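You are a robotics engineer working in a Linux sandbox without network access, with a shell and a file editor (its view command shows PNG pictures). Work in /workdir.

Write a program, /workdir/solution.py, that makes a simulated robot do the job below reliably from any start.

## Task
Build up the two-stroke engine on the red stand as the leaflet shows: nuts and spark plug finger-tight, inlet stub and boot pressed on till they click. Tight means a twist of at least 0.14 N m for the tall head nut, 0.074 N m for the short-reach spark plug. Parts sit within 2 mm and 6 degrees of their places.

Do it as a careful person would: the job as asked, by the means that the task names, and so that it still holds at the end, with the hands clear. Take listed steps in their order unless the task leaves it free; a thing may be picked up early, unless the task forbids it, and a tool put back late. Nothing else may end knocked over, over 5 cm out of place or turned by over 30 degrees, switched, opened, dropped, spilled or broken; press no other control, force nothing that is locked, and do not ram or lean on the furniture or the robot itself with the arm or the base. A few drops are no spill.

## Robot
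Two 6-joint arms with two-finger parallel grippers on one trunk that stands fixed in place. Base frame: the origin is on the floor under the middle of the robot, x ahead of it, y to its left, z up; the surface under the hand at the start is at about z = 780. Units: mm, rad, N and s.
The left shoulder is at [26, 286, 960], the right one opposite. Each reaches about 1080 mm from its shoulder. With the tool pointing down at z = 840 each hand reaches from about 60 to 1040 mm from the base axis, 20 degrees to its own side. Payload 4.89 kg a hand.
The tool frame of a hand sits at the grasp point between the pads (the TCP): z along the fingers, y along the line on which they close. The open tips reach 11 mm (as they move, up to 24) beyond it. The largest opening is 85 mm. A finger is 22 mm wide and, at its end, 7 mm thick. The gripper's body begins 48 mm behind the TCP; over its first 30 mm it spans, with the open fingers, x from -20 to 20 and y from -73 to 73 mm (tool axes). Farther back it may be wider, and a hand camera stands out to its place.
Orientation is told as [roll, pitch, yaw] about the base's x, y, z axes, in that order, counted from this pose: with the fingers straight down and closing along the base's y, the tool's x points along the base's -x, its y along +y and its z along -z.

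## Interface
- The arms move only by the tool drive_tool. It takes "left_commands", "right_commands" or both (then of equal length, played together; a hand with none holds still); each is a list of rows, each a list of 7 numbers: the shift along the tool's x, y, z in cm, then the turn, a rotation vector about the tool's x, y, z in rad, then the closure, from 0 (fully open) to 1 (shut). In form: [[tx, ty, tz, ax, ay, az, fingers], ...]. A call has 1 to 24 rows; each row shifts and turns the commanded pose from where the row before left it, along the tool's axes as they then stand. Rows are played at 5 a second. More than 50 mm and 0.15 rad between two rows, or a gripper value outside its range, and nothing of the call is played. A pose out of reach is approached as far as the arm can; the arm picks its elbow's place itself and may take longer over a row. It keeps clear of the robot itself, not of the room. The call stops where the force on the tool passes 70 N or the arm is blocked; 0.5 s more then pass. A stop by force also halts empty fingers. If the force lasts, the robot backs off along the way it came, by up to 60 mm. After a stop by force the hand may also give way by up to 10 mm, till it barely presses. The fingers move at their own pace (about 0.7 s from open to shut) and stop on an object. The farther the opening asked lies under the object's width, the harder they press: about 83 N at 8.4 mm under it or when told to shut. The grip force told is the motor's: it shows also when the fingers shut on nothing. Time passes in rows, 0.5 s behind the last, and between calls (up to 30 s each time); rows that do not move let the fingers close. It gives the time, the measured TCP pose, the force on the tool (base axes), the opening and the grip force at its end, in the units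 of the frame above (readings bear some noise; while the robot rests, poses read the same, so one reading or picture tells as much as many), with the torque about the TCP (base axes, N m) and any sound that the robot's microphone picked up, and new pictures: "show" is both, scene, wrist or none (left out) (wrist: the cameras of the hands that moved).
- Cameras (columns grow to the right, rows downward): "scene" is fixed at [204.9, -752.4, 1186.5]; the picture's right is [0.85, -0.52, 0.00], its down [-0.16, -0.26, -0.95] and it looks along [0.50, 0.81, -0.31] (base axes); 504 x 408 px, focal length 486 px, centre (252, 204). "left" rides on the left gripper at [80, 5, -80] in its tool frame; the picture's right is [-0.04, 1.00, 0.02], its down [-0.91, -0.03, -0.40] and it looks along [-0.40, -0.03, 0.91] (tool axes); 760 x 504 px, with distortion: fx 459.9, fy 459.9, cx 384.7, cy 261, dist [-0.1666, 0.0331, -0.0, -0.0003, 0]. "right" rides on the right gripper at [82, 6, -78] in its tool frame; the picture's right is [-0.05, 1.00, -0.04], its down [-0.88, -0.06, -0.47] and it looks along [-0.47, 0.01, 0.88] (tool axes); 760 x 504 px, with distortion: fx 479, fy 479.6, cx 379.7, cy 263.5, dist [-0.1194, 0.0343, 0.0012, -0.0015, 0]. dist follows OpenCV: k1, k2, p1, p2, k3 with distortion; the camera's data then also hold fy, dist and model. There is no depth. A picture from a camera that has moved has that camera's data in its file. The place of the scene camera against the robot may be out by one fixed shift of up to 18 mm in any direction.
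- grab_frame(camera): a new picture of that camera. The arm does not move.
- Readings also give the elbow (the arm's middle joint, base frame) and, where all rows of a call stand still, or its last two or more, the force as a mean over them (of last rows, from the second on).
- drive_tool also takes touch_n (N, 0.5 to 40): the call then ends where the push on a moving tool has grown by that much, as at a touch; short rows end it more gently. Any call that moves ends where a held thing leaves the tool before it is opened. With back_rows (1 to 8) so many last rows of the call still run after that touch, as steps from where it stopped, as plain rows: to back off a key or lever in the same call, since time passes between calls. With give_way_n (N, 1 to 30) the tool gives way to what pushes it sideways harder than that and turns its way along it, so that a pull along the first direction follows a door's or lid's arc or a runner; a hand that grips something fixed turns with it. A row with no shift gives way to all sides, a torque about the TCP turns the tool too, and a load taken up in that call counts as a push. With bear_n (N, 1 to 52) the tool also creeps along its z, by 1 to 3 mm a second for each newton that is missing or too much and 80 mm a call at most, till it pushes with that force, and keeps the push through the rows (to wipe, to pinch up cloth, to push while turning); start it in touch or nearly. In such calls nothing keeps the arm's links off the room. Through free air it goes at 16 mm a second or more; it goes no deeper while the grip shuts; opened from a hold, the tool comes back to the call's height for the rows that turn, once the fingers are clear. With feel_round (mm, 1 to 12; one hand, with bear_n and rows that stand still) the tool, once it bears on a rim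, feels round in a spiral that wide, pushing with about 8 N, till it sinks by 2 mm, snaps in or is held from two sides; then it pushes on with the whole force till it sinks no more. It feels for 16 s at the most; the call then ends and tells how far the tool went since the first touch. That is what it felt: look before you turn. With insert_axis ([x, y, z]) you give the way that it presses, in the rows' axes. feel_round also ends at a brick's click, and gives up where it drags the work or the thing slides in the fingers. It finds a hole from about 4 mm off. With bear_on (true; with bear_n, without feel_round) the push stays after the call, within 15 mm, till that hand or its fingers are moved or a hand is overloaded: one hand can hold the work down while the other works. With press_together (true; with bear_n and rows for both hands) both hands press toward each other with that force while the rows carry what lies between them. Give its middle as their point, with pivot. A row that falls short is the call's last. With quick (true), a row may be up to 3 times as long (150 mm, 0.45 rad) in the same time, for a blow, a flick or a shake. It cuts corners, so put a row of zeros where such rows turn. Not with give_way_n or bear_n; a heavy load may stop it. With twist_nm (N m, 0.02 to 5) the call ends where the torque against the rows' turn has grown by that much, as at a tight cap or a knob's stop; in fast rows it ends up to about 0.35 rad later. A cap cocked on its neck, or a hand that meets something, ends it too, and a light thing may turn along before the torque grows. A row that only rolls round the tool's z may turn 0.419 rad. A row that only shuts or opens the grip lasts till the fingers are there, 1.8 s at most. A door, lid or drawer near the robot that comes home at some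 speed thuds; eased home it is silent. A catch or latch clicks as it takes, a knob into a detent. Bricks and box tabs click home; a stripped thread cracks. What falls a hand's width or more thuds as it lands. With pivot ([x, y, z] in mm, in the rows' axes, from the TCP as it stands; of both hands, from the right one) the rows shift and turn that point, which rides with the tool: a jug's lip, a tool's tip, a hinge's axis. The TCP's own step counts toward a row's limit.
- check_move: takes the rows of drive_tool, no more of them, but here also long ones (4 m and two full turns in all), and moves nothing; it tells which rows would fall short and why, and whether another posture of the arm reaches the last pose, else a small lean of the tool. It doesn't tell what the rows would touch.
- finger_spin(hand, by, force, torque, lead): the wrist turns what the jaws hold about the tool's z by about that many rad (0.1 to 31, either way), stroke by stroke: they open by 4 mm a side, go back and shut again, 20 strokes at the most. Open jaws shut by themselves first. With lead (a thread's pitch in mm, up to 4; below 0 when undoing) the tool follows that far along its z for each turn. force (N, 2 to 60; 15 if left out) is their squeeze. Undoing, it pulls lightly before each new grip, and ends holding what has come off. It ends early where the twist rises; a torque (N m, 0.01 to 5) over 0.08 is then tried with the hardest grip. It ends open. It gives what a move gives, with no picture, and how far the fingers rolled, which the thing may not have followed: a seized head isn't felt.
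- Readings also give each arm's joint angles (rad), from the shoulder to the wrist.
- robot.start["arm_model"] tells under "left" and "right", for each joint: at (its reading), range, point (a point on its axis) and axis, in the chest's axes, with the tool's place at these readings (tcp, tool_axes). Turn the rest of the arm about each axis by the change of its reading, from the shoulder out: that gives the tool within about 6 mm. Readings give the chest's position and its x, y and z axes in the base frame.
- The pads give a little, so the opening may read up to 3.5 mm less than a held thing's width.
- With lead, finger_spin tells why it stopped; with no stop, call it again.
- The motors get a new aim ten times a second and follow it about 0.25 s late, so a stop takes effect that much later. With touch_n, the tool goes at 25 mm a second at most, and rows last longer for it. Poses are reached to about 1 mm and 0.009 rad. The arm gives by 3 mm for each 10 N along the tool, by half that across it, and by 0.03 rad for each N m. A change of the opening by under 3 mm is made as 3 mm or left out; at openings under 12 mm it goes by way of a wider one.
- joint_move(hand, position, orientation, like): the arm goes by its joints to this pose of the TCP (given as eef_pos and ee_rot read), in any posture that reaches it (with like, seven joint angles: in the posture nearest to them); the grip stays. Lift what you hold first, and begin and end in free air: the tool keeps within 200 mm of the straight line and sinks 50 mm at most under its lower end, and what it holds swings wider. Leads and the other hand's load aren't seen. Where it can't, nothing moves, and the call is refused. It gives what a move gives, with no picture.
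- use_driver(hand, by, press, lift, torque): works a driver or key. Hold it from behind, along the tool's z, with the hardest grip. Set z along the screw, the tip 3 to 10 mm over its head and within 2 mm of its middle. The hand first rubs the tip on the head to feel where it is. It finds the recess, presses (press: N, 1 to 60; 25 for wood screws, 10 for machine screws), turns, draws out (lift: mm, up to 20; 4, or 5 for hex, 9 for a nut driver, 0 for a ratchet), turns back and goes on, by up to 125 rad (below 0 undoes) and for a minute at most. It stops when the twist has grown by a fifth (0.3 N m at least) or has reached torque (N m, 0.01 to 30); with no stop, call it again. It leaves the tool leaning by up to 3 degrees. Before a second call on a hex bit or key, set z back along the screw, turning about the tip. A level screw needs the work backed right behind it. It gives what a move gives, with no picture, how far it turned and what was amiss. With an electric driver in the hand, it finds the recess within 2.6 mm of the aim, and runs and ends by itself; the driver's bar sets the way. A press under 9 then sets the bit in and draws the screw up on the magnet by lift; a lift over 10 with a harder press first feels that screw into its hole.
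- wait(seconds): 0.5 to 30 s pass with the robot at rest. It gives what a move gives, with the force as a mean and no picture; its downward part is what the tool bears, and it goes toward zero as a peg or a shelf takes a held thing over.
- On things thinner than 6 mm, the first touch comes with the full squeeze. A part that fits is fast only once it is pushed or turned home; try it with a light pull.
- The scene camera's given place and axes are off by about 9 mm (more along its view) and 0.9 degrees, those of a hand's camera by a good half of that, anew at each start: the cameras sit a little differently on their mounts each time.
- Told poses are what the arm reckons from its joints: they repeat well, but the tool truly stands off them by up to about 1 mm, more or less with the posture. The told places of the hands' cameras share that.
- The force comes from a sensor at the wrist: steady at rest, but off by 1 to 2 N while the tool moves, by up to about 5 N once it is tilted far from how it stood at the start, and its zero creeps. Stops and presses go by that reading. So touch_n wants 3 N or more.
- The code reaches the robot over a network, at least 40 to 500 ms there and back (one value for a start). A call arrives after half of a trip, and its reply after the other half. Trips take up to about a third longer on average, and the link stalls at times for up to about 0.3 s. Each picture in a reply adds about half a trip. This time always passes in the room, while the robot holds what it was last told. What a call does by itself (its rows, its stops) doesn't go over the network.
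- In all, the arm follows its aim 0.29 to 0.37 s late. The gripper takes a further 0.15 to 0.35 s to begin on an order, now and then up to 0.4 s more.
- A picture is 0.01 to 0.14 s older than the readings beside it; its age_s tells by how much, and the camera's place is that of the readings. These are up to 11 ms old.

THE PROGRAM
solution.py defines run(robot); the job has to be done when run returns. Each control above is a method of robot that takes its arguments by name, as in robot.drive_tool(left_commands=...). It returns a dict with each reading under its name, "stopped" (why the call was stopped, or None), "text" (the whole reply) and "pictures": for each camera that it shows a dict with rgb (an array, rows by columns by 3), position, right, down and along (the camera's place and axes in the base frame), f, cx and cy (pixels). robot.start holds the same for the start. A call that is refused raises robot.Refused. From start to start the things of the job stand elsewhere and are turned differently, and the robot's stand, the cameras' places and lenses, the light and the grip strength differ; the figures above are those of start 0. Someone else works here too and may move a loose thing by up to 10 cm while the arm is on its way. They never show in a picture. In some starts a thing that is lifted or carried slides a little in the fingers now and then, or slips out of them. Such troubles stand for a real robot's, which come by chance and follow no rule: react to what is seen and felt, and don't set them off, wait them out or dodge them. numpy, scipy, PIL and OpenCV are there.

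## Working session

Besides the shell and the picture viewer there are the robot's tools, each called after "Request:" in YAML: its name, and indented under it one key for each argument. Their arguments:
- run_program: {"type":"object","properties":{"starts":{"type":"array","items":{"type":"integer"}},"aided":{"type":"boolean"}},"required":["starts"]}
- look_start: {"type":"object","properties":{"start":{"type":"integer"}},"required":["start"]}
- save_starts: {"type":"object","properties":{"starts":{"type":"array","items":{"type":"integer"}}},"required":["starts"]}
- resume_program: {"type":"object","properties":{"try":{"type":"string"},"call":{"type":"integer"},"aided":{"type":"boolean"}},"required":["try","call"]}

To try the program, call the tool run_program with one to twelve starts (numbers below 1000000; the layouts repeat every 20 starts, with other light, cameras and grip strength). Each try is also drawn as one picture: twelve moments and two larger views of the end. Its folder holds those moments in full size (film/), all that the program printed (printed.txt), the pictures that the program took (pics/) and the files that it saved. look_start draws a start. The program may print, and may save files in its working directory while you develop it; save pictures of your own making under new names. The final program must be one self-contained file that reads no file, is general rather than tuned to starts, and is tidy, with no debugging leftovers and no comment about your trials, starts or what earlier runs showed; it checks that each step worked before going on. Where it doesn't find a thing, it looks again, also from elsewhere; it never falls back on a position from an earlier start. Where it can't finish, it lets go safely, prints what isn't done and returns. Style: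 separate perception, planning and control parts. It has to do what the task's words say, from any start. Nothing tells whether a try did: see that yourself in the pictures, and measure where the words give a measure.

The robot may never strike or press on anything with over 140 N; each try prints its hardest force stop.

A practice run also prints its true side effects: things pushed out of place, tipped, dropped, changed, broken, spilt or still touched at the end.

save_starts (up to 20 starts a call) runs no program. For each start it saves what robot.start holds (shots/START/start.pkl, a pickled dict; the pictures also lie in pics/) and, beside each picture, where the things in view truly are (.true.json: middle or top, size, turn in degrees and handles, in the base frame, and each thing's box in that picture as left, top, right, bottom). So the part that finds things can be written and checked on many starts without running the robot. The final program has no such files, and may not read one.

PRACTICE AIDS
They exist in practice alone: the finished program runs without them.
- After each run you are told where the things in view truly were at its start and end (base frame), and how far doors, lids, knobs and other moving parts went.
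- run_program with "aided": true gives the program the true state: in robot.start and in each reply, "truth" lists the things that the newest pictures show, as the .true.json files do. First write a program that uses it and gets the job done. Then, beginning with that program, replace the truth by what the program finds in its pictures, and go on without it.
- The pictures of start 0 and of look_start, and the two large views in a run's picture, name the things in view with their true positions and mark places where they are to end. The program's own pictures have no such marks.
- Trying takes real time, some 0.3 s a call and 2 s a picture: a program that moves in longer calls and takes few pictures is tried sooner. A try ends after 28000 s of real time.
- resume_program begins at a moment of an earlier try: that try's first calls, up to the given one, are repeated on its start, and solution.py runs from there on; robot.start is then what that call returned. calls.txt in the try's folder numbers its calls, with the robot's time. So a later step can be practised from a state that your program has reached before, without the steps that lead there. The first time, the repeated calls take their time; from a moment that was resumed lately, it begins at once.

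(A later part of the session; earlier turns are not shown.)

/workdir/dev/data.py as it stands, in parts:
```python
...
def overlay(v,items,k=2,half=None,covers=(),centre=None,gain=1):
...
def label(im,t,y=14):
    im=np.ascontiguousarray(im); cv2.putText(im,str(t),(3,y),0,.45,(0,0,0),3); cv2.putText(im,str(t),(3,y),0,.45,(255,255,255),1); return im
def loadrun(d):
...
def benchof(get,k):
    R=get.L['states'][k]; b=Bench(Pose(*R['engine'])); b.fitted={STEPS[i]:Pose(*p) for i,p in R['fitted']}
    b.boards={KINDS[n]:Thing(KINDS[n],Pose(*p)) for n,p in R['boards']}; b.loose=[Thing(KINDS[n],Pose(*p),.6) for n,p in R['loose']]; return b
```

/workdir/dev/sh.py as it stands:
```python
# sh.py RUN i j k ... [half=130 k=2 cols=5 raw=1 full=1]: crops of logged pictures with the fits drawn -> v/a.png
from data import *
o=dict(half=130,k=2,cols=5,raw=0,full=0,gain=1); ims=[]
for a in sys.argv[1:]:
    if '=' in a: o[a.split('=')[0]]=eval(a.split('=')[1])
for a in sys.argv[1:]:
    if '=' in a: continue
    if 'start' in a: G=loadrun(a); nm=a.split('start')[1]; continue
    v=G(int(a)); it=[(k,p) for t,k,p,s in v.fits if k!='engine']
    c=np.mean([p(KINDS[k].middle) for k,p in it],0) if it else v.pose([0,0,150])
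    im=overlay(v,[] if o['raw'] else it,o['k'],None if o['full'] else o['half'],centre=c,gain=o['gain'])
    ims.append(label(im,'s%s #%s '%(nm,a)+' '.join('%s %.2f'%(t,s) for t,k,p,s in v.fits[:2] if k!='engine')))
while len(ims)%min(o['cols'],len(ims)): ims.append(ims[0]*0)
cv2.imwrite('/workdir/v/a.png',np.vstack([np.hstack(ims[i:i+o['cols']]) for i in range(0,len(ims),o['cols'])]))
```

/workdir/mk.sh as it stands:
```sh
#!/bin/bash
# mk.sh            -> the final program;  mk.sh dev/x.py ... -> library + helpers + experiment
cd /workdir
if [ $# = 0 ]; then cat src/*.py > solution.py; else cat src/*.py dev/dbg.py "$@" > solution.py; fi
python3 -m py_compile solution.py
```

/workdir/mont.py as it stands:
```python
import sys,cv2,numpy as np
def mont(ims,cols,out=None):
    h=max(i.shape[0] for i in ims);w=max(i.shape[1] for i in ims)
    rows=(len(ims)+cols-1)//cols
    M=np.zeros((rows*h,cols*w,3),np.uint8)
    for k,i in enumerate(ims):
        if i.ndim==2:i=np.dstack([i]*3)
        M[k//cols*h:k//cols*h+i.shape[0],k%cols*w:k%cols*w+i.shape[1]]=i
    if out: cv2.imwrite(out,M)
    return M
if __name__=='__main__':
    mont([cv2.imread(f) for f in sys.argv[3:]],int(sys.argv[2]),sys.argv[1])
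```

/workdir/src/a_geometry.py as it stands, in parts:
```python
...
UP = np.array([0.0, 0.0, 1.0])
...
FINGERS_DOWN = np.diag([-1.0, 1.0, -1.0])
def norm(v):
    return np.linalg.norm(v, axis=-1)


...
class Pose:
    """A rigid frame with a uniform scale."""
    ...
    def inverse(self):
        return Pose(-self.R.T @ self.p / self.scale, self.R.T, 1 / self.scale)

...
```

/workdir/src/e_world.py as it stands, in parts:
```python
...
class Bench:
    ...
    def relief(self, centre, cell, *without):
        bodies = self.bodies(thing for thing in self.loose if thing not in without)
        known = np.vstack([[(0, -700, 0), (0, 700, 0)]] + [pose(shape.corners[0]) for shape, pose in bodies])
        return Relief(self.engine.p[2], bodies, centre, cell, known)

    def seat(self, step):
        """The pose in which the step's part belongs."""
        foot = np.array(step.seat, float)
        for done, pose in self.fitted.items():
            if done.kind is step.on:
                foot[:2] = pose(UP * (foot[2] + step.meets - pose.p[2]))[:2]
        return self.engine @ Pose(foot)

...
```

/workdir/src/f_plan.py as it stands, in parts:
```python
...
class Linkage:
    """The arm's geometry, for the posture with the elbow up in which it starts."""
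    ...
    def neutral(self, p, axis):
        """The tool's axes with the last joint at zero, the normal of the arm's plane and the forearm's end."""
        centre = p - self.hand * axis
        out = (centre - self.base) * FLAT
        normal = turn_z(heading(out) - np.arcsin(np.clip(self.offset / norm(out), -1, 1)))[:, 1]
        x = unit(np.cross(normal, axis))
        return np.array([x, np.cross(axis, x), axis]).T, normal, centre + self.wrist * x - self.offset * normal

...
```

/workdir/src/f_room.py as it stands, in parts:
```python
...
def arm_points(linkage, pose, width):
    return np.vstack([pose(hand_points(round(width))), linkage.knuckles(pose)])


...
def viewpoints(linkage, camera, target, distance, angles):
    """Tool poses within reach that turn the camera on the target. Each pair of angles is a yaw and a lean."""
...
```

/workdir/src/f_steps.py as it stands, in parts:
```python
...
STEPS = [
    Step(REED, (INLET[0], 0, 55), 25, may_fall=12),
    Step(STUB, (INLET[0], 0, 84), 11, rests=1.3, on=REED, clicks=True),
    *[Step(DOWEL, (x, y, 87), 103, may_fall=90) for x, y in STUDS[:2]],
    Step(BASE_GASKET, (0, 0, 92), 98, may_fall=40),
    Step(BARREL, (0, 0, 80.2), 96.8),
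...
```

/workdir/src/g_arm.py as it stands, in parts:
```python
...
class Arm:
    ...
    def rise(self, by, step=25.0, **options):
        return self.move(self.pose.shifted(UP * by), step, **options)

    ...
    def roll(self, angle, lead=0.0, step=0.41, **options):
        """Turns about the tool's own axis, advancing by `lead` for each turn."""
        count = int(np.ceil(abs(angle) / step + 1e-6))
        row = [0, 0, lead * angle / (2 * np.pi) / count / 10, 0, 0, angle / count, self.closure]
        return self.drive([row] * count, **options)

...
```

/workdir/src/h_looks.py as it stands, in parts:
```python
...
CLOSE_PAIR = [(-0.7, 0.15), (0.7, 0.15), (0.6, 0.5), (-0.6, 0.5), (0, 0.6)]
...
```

```bash
cd /workdir && cat > dev/st.sh <<'E'
#!/bin/bash
# st.sh RUN step [lines]: the log of one step
awk '/^STEP/{on=($2=='$2')} on' /workdir/runs/$1/printed.txt | sed 's/^ *//; s/  */ /g' | cut -c1-${4:-125} | head -${3:-40}
E
chmod +x dev/st.sh; dev/st.sh 021_start3 10; dev/st.sh 021_start8 8; dev/st.sh 021_start8 9 6; dev/st.sh 021_start7 4 9; dev/st.sh 021_start10 0 22; dev/st.sh 021_start10 2 14; dev/st.sh 021_start5 1 7;  dev/st.sh 021_start5 2 4
```

```text
STEP 10 washer t 617 call 310 real 884
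plan seat [ 547. -185. 790.] 1.2/0.3 a0.00 h0 p2 s0 open 8.0 fall 7.2
again #71 0.74 [0.43 0.32 0. ] 0 deg
629 to4 d[-1.5 0.5 -8.3] F[-0.1 0.1 0.3] Tz0.03 w22.0/0 
hand #72 0.68 [-0.06 0.05 -0. ] [-0. 0. 0.] w14.0/27
hand #73 0.60 [ 0.37 0.16 -0. ] [-0. -0. -0.] w14.0/27
follow 0.51 [ 0.04 0.2 -0. ] -0.02
642 to4.5 d[ 0.2 0. -3.9] F[ 0.4 -0.3 0.5] Tz0.01 w14.0/27 
lower aim [-0.53 0.01] left 8.8 meets 10.9 fall 8.1
hand #74 0.59 [ 0.07 0.18 -0. ] [-0. -0. 0.] w14.0/27
the washer does not go on
650 to4 d[ 0.7 -1.4 -19.2] F[0.1 0. 1. ] Tz0.01 w14.0/27 
follow 0.57 [ 0.21 -0.29 -0. ] 0.08
seat #76 0.53 [ 0.29 -0.11 -1.43] y0.2 t0.0
washer: on
STEP 8 washer t 505 call 240 real 632
plan seat [ 507. -250. 792.] 1.2/0.3 a0.00 h0 p2 s0 open 8.0 fall 7.8
again #58 0.70 [-0.12 0.08 0. ] 0 deg
523 to4 d[-1. 0. -6.7] F[ 0.6 -0.4 0.2] Tz0.01 w23.6/0 
hand #59 0.64 [-0.04 -0.1 0. ] [-0. -0. 0.] w15.6/24
532 d[ 62.5 281.3 179.7] F[ 0.6 -0.1 -0.4] Tz0.00 w8.4/1 the held thing left the tool; the commanded pose is now the measured
stopped in row 20 (right hand): the held thing left the tool; the commanded pose is now the measured one
540 to4 d[ 0.5 0.1 -18.5] F[ 0.2 -0.3 1. ] Tz-0.01 w9.6/1 STOP 
follow 0.50 [ 0.27 -0.12 -0. ] -0.03
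seat #61 0.44 [-0.09 -0.43 0.11] y-1.5 t0.0
washer: on
STEP 9 washer t 552 call 261 real 683
plan seat [ 507. -250. 792.] 1.2/0.3 a0.00 h0 p2 s0 open 8.0 fall 7.7
again #62 0.04 [0.08 1.62 0. ] 0 deg
the washer is gone from its place
plan seat [ 496. -204. 792.] 1.2/0.3 a0.00 h0 p2 s0 open 8.0 fall 7.7
again #63 0.72 [-0.09 0.22 0. ] 0 deg
STEP 4 base gasket t 328 call 152 real 422
plan seat [579. 264. 805.] 0.9/0.0 a0.00 h0 p3.5 s0 open 8.0 fall 4.7
again #40 0.72 [0.29 0.09 0. ] 0 deg
342 to4 d[ 0.9 0.7 -8.7] F[-0.4 0. 0. ] Tz-0.01 w82.5/0 
light w 74.3 asked 73.5 reads 73.9 f 3.4
hand #41 0.41 [-0.82 -0.11 -0. ] [-0. 0. -0.4] w73.9/4
hand #42 0.36 [-0.53 0.13 -0. ] [-0. -0. -0.] w73.9/4
follow 0.74 [0.01 0.13 0. ] 0.01
the hand does not get to its place
STEP 0 reed block t 126 call 42 real 217
plan DETOUR reed block [639. -91. 796.] 6.5/3.0 a1.25 h27 p4 s0 open 8.0 fall 0.0
again #20 0.37 [0.06 1.16 0. ] 1 deg
170 to4 d[ 0.8 0.7 -27. ] F[-0.6 0.3 0.1] Tz0.02 w56.4/0 
172 to4 d[ 0.2 0.1 -0.8] F[-0.6 0.3 0.2] Tz0.01 w56.4/0 
hand #21 0.48 [0.43 0.33 0. ] [ 0. -0. 0.] w48.4/67
183 to4 d[ 0.1 1. -20.3] F[-0.6 0.5 2.1] Tz0.00 w48.4/67 
plan seat [ 594. -401. 796.] 1.1/1.0 a0.60 h35 p3.5 s7 open 8.0 fall 0.0
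again #22 0.24 [-10.11 0.39 0. ] 0 deg
the reed block is gone from its place
search re58
plan seat [ 587. -402. 792.] 1.2/1.0 a0.60 h35 p3.5 s7 open 8.0 fall 0.0
again #27 0.60 [0.72 0.34 0. ] 0 deg
220 to4 d[ 0.9 -0.5 -25.1] F[-1.8 -0.1 -0.3] Tz0.02 w30.8/0 
hand #28 0.66 [-0.05 0.16 -0.02] [-0.1 -0. 0.3] w22.8/66
hand #29 0.55 [-0.3 0.12 -0.12] [-0. -0. 0.] w22.8/66
follow 0.64 [ 0.09 0.26 -0. ] 0.01
238 to4.5 d[ 0. 0.2 -7.5] F[-2.4 0.7 -1. ] Tz-0.18 w22.8/66 
240 to4.5 d[ 0.5 -0.2 -20.4] F[-2.5 1.1 -0.4] Tz-0.19 w22.8/65 STOP 
lower aim [ 0.47 -0.52] left 0.7 meets 26.4 fall 0.0
follow 0.76 [ 0.16 0.1 -0. ] 0.03
seat #31 0.73 [0.47 0.29 0.56] y0.7 t0.4
STEP 2 dowel t 301 call 120 real 372
plan seat [ 465. -302. 794.] 0.5/0.0 a0.50 h10.5 p2.5 s4 open 8.0 fall 0.0
again #37 0.70 [0.95 0.27 0. ] 0 deg
314 to4 d[ 0.1 0.2 -11.9] F[-0.7 1.3 0.4] Tz-0.04 w18.0/0 
hand #38 0.64 [-0.3 0.25 0.17] [0. 0. 0.] w10.4/60
hand #39 0.73 [-0.29 -0.2 0.16] [-0. 0. -0.] w10.4/59
follow 0.75 [ 0.2 -0.27 -0. ] -0.03
330 to4.5 d[ 0.9 0.1 -2.5] F[0.5 0.6 0.3] Tz0.00 w10.4/60 STOP 
332 be8 d[ 0.6 -0.2 -11.6] F[2.9 0. 0.7] Tz-0.02 w10.4/59 
335 to4.5 d[ -0.3 -0.1 -38.1] F[ 1. 1.3 -0.5] Tz-0.03 w10.4/60 STOP 
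337 be8 d[ -0.3 -0.1 -13.6] F[3.7 1. 0.9] Tz0.01 w10.4/59 
341 to4.5 d[ 0. 0.1 -43.4] F[0.2 0.7 1.3] Tz0.03 w10.4/59 STOP 
342 be8 d[-0.2 0. -0.1] F[3. 0.3 7.8] Tz0.02 w10.4/59 
344 be22 d[ 0.1 0. -1.3] F[ 0.5 -1.1 21. ] Tz0.00 w10.4/60 
STEP 1 inlet stub t 185 call 66 real 253
plan seat [ 642. -247. 810.] 0.0/0.0 a0.00 h17 p5 s0 open 8.0 fall 0.0
again #25 0.08 [ 12.39 -11.19 0. ] 0 deg
the inlet stub is gone from its place
search in75
plan seat [ 615. -335. 809.] 0.0/0.0 a0.00 h17 p5 s0 open 8.0 fall 0.0
again #30 0.69 [ 0.08 -0.61 0. ] 0 deg
STEP 2 dowel t 260 call 105 real 328
plan seat [ 642. -354. 802.] 0.5/0.0 a0.50 h10.5 p2.5 s4 open 8.0 fall 0.0
again #35 0.25 [ 0.05 -0.42 0. ] 0 deg
the dowel is gone from its place
```

```bash
cd /workdir/dev && python3 - <<'E'
from data import *
G=loadrun('021_start7'); b=benchof(G,4); m=G.L['states'][4]['model']['left']
lk=Linkage(m,[0,0,960]); print(np.array(m['range']).round(2).tolist())
for i in (41,42,47):
    v=G(i); print(i,v.file[-14:],v.tool.p,np.degrees(v.tool.yaw),lk.roll(v.tool),norm(lk.neutral(v.tool.p,v.tool.axis)[2]-lk.base),[(t,p.p,np.degrees(p.yaw)) for t,k,p,s in v.fits])
G=loadrun('021_start10'); b=benchof(G,2); lk=Linkage(G.L['states'][2]['model']['right'],[0,0,960]); v=G(39); cam=v.tool.inverse()@v.told
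rel=b.relief(b.engine.p,2.0)
for p in viewpoints(lk,cam,b.seat(STEPS[2])(UP*14),200,CLOSE_PAIR): print(p.p,rel.rise(arm_points(lk,p,85),16))
E
awk 'NR>=160&&NR<=180' ../runs/021_start7/calls.txt | tr '\n' ';'; python3 sh.py 021_start5 35 021_start7 41 42 021_start10 20 22 half=150 k=2; cp ../v/a.png ../v/b.png;  python3 - <<'E'
from data import *
ims=[]
for r in ('021_start0','021_start3','021_start6'):
    G=loadrun(r)
    for i,e in enumerate(G.L['log'][:20]):
        f=[f for f in e['fits'] if f[1]=='barrel']
        if f: ims.append(label(overlay(G(i),[('barrel',Pose(*f[0][2]))],1.4,150),r[4:]+' %d'%i))
M=mont(ims[:10],5); cv2.imwrite('../v/a.png',np.vstack([cv2.imread('../v/b.png'),M]))
E
```

```text
[[-2.97, 2.97], [-1.66, 1.95], [0.0, 0.0], [0.03, 2.86], [-1.15, 4.76], [-2.97, 2.97], [-3.05, 3.05]]
41 s/227_left.png [579.9 264.1 835.5] 177.30709836288514 0.00510993654909518 441.93173043005487 [('hand', array([580.  , 263.98, 824.87]), np.float64(-2.1999627273732214))]
42 s/229_left.png [ 662.3  100.6 1002.8] 94.91576742307275 1.1949696123411757 635.4019815461013 [('hand', array([662.39,  99.97, 992.17]), np.float64(-84.56678786150533)), ('follow', array([671.8 ,  80.84, 783.82]), np.float64(-93.36519710179088))]
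47 s/269_left.png [ 661.3  101.  1002.4] 96.29086613138672 1.171805230487503 635.371501799864 [('hand', array([660.99, 101.65, 991.68]), np.float64(-83.65511269629467)), ('follow', array([671.71,  81.26, 783.82]), np.float64(-93.39209458160668))]
[639.12  78.17 991.65] -1.9576433761311591
[660.03  71.94 991.65] -1.9576433761311591
[649.05  36.5  980.24] 11.299240721489923
[604.24  72.93 980.24] 6.025559796843709
[613.89  41.69 974.73] 10.819987889931099
160 341.2 s drive_tool;161 342.5 s drive_tool;162 343.8 s drive_tool;163 345.0 s drive_tool;164 346.6 s drive_tool;165 347.9 s drive_tool;166 349.2 s drive_tool;167 350.5 s drive_tool;168 351.7 s drive_tool;169 352.8 s drive_tool;170 354.1 s drive_tool;171 355.2 s drive_tool;172 356.6 s drive_tool;173 357.7 s drive_tool;174 359.0 s drive_tool;175 360.3 s drive_tool;176 361.4 s drive_tool;177 362.8 s drive_tool;178 364.1 s drive_tool;179 365.2 s drive_tool;180 366.5 s drive_tool;
```

View /workdir/v/a.png

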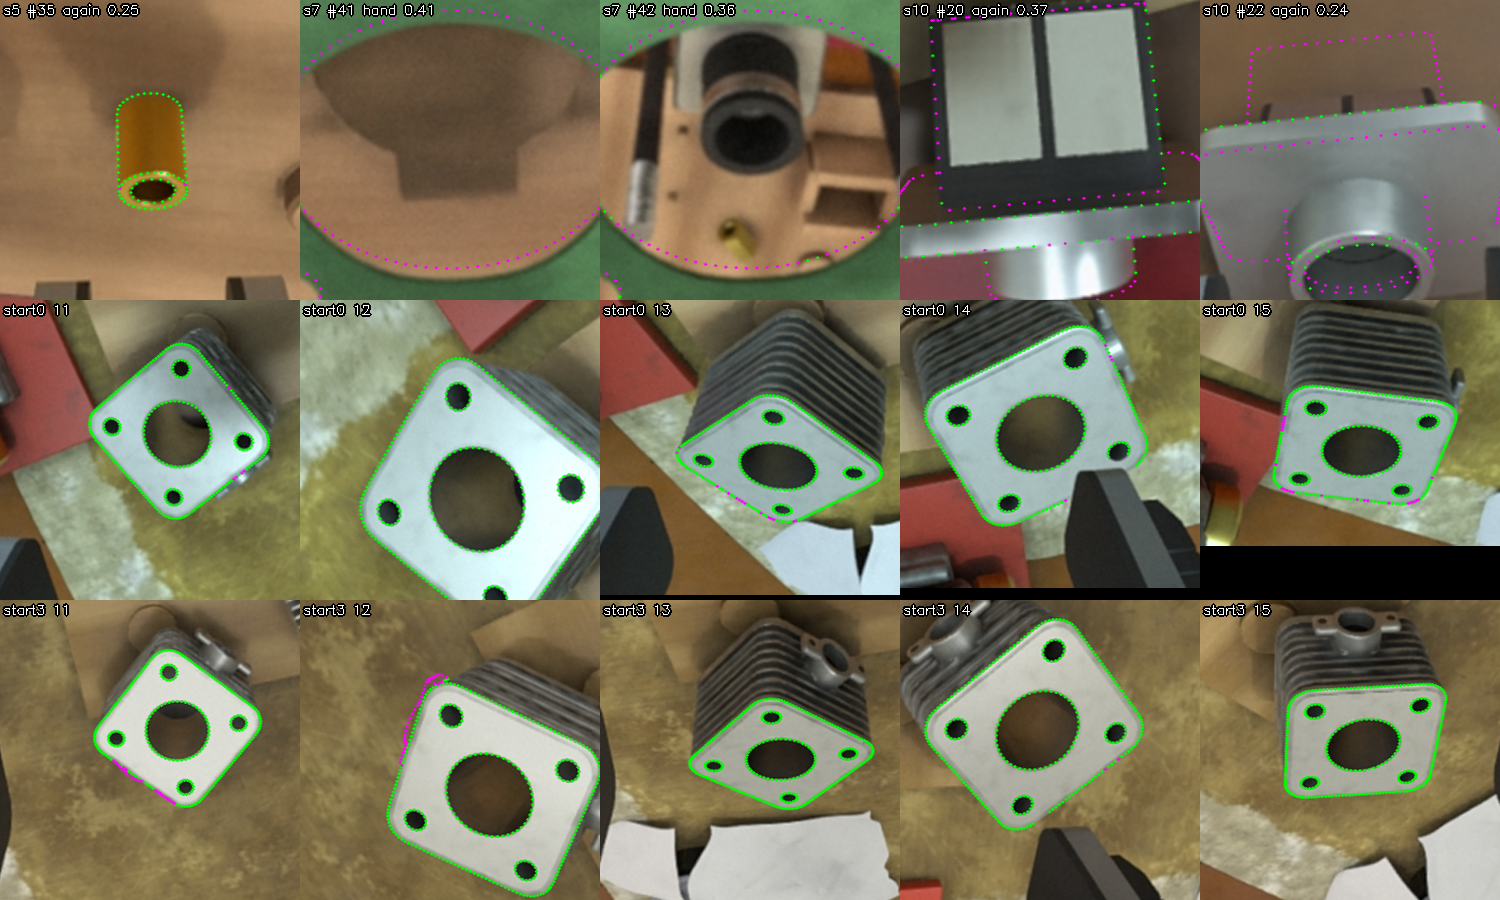

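```bash
cd /workdir && ls runs/021_start7/film/; awk 'NR>=226&&NR<=238' runs/021_start7/calls.txt | tr '\n' ';'; cd dev; python3 - <<'E'
from data import *
G=loadrun('021_start7')
for i in range(36,60):
    v=G.L['log'][i]; print(i,v['side'][0],round(v['t']),v['tool'][0],[f[0] for f in v['fits']],end=' | ')
im=cv2.imread(G.dir+'/film.png'); print(im.shape); cv2.imwrite('../v/a.png',cv2.resize(im,None,fx=.8,fy=.8,interpolation=cv2.INTER_AREA))
E
```

```text
00_0s.png
01_27s.png
02_51s.png
03_101s.png
04_158s.png
05_185s.png
06_235s.png
07_277s.png
08_347s.png
09_432s.png
10_509s.png
11_619s.png
226 434.7 s drive_tool;227 436.0 s drive_tool;228 437.3 s drive_tool;229 438.5 s drive_tool;230 439.6 s drive_tool;231 440.7 s drive_tool;232 442.0 s drive_tool;233 443.4 s drive_tool;234 443.5 s grab_frame;235 448.2 s drive_tool;236 448.3 s grab_frame;237 449.4 s drive_tool;238 450.4 s drive_tool;36 r 284 [ 628.4 -213.9  846.8] ['hand'] | 37 r 291 [ 702.    46.5 1013.3] ['hand', 'follow'] | 38 r 323 [686.2  38.1 993.5] ['follow', 'seat'] | 39 r 328 [708.4  39.  993. ] ['follow', 'seat'] | 40 l 337 [578.9 265.1 834.4] ['again'] | 41 l 386 [579.9 264.1 835.5] ['hand'] | 42 l 391 [ 662.3  100.6 1002.8] ['hand', 'follow'] | 43 l 410 [655.5 121.1 982.3] ['follow', 'seat'] | 44 l 413 [627.4 108.7 976.7] ['follow', 'seat'] | 45 l 418 [579.8 263.9 834.7] ['again'] | 46 l 443 [579.1 263.3 835.6] ['hand'] | 47 l 448 [ 661.3  101.  1002.4] ['hand', 'follow'] | 48 l 467 [655.3 119.9 981.9] ['follow', 'seat'] | 49 l 470 [627.3 110.  976.9] ['follow', 'seat'] | 50 l 475 [579.2 263.5 834. ] ['again'] | 51 l 519 [579.6 264.  835.6] ['hand'] | 52 l 525 [662.8 101.1 995.6] ['hand', 'follow'] | 53 l 544 [655.6 119.5 981.1] ['follow', 'seat'] | 54 l 547 [627.3 109.4 977.5] ['follow', 'seat'] | 55 l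 552 [579.8 263.2 835. ] ['again'] | 56 l 585 [581.  263.5 836. ] ['hand'] | 57 l 590 [ 662.3  100.6 1003.2] ['hand', 'follow'] | 58 l 609 [655.3 119.9 982. ] ['follow', 'seat'] | 59 l 612 [627.6 109.4 976.6] ['follow', 'seat'] | (1000, 1280, 3)
```

View /workdir/v/a.png

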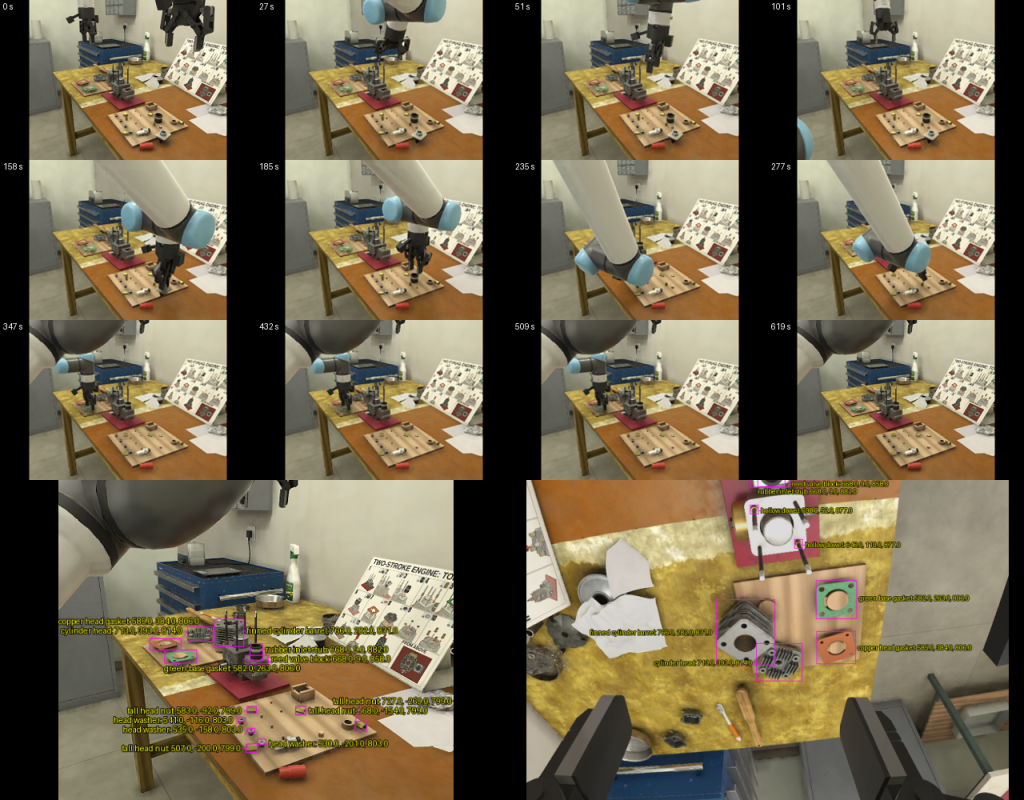

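```bash
cd /workdir && cat > dev/x3.py <<'E'
def run(robot):
    print({k:v for k,v in robot.start.items() if 'joint' in k or 'eef' in k or 'elbow' in k}); print(robot.start['text'][:400])
    R=Rotation.from_euler('xyz',robot.start['left_ee_rot']).as_matrix()@FINGERS_DOWN
    row=[*(R.T@np.array([.5,-1.5,0])),0,0,0,1-73.6/85]; row=[float(x) for x in row]
    print(robot.check_move(left_commands=[row]*4)['text'][:500])
E
./mk.sh dev/x3.py
```

```text
(no output)
```

Request:
resume_program:
  try: "021_start7"
  call: 197

```text
start 7: the program ran to its end; ended at 391 s after 1 calls; force stops 0; side effects: te gasket is still touched; picture: runs/022_start7/film.png
truly, at the start (base frame, mm): reed valve block middle [600.0, -295.0, 804.0], turned -78.0 degrees; green base gasket middle [579.0, 264.0, 806.0], turned -93.0 degrees; finned cylinder barrel middle [766.0, 282.0, 831.0], turned 125.0 degrees; copper head gasket middle [585.0, 384.0, 806.0], turned -81.0 degrees; cylinder head middle [713.0, 393.0, 814.0], turned 59.0 degrees; hollow dowel middle [634.0, -216.0, 800.0], turned -31.0 degrees; head washer middle [546.0, -74.0, 803.0], turned -101.0 degrees; hollow dowel middle [568.0, -120.0, 800.0], turned 0.0 degrees; head washer middle [541.0, -116.0, 803.0], turned -79.0 degrees; head washer middle [535.0, -158.0, 803.0], turned -112.0 degrees; head washer middle [529.0, -201.0, 803.0], turned -93.0 degrees; rubber inlet stub middle [668.0, -203.0, 809.0], turned -165.0 degrees; tall head nut middle [671.0, -152.0, 800.0], turned -65.0 degrees; tall head nut middle [585.0, -89.0, 800.0], turned -36.0 degrees; tall head nut middle [509.0, -197.0, 800.0], turned -34.0 degrees; tall head nut middle [730.0, -269.0, 800.0], turned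 89.0 degrees
truly, at the end (base frame, mm): reed valve block middle [668.0, 9.0, 858.0], turned 87.0 degrees; green base gasket middle [662.0, 101.0, 995.0], turned -174.0 degrees; finned cylinder barrel middle [766.0, 282.0, 831.0], turned 125.0 degrees; copper head gasket middle [585.0, 384.0, 806.0], turned -81.0 degrees; cylinder head middle [713.0, 393.0, 814.0], turned 59.0 degrees; hollow dowel middle [698.0, 52.0, 877.0], turned 102.0 degrees; head washer middle [546.0, -74.0, 803.0], turned -101.0 degrees; hollow dowel middle [646.0, 110.0, 877.0], turned -64.0 degrees; head washer middle [541.0, -116.0, 803.0], turned -79.0 degrees; head washer middle [535.0, -158.0, 803.0], turned -112.0 degrees; head washer middle [530.0, -201.0, 803.0], turned -93.0 degrees; rubber inlet stub middle [668.0, 9.0, 882.0], turned -91.0 degrees; tall head nut middle [668.0, -154.0, 799.0], turned -146.0 degrees; tall head nut middle [583.0, -92.0, 799.0], turned -118.0 degrees; tall head nut middle [507.0, -200.0, 799.0], turned -119.0 degrees; tall head nut middle [727.0, -269.0, 799.0], turned 170.0 degrees
{'left_eef_pos': [662.4, 100.4, 1002.8], 'left_joint angles': [0.29, 0.459, 0.0, 1.361, 1.822, 1.573, -1.194], 'left_elbow': [238.2, 359.0, 1340.9], 'right_eef_pos': [706.6, 36.9, 1221.1], 'right_joint angles': [0.405, 0.916, 0.0, 0.021, 1.028, 1.443, -0.922], 'right_elbow': [367.0, -280.8, 1218.9], "left joints allow a turn about the tool's z of": [1.745, -4.189]}
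time_s: 390.8
left_eef_pos: [662.4, 100.4, 1002.8]
left_ee_rot: [0.002, 0.0, -1.486]
left_force: [-0.9, 0.1, 0.0]
left_wrist_torque: [-0.01, -0.1, -0.02]
left_width: 73.9
left_finger_force: 3.7
left_joint angles: [0.29, 0.459, 0.0, 1.361, 1.822, 1.573, -1.194]
left_elbow: [238.2, 359.0, 1340.9]
left hand out of reach, approached as far as the arm can: row 20 (row 20: the arm would meet the other a
left hand would fall short: row 1, 2, 3, 4 (row 1: the arm would meet the other arm; short by 16.0 mm and 0.0 rad; no clear posture reaches the last pose from here; it does with the tool turned by [-0.192, 0.175, 0.0] rad about the base axes)
```

```bash
cd /workdir && ls && wc -l src/*.py dev/*.py && cat mk.sh
```

```text
__pycache__
dev
mk.sh
mont.py
pics
runs
shots
solution.py
src
start0
tab.py
tab2.py
v
   111 src/a_geometry.py
   154 src/b_camera.py
   290 src/c_shapes.py
    95 src/d_fit.py
   164 src/e_search.py
   128 src/e_world.py
    56 src/f_plan.py
    82 src/f_room.py
   240 src/f_steps.py
   126 src/g_arm.py
   127 src/h_looks.py
   193 src/i_hands.py
    63 src/j_job.py
    44 dev/base.py
    13 dev/cam.py
    65 dev/data.py
    81 dev/dbg.py
    20 dev/e1.py
    31 dev/e2.py
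    36 dev/e3.py
    11 dev/ed.py
    14 dev/sh.py
    13 dev/t1.py
    12 dev/t10.py
    32 dev/t2.py
     9 dev/t3.py
    13 dev/t4.py
    32 dev/t5.py
    15 dev/t6.py
    33 dev/t7.py
    15 dev/t8.py
    12 dev/t9.py
    13 dev/t_cal.py
    19 dev/t_fing.py
    77 dev/x0.py
    27 dev/x1.py
     1 dev/x2.py
     5 dev/x3.py
  2472 total
#!/bin/bash
# mk.sh            -> the final program;  mk.sh dev/x.py ... -> library + helpers + experiment
cd /workdir
if [ $# = 0 ]; then cat src/*.py > solution.py; else cat src/*.py dev/dbg.py "$@" > solution.py; fi
python3 -m py_compile solution.py
```

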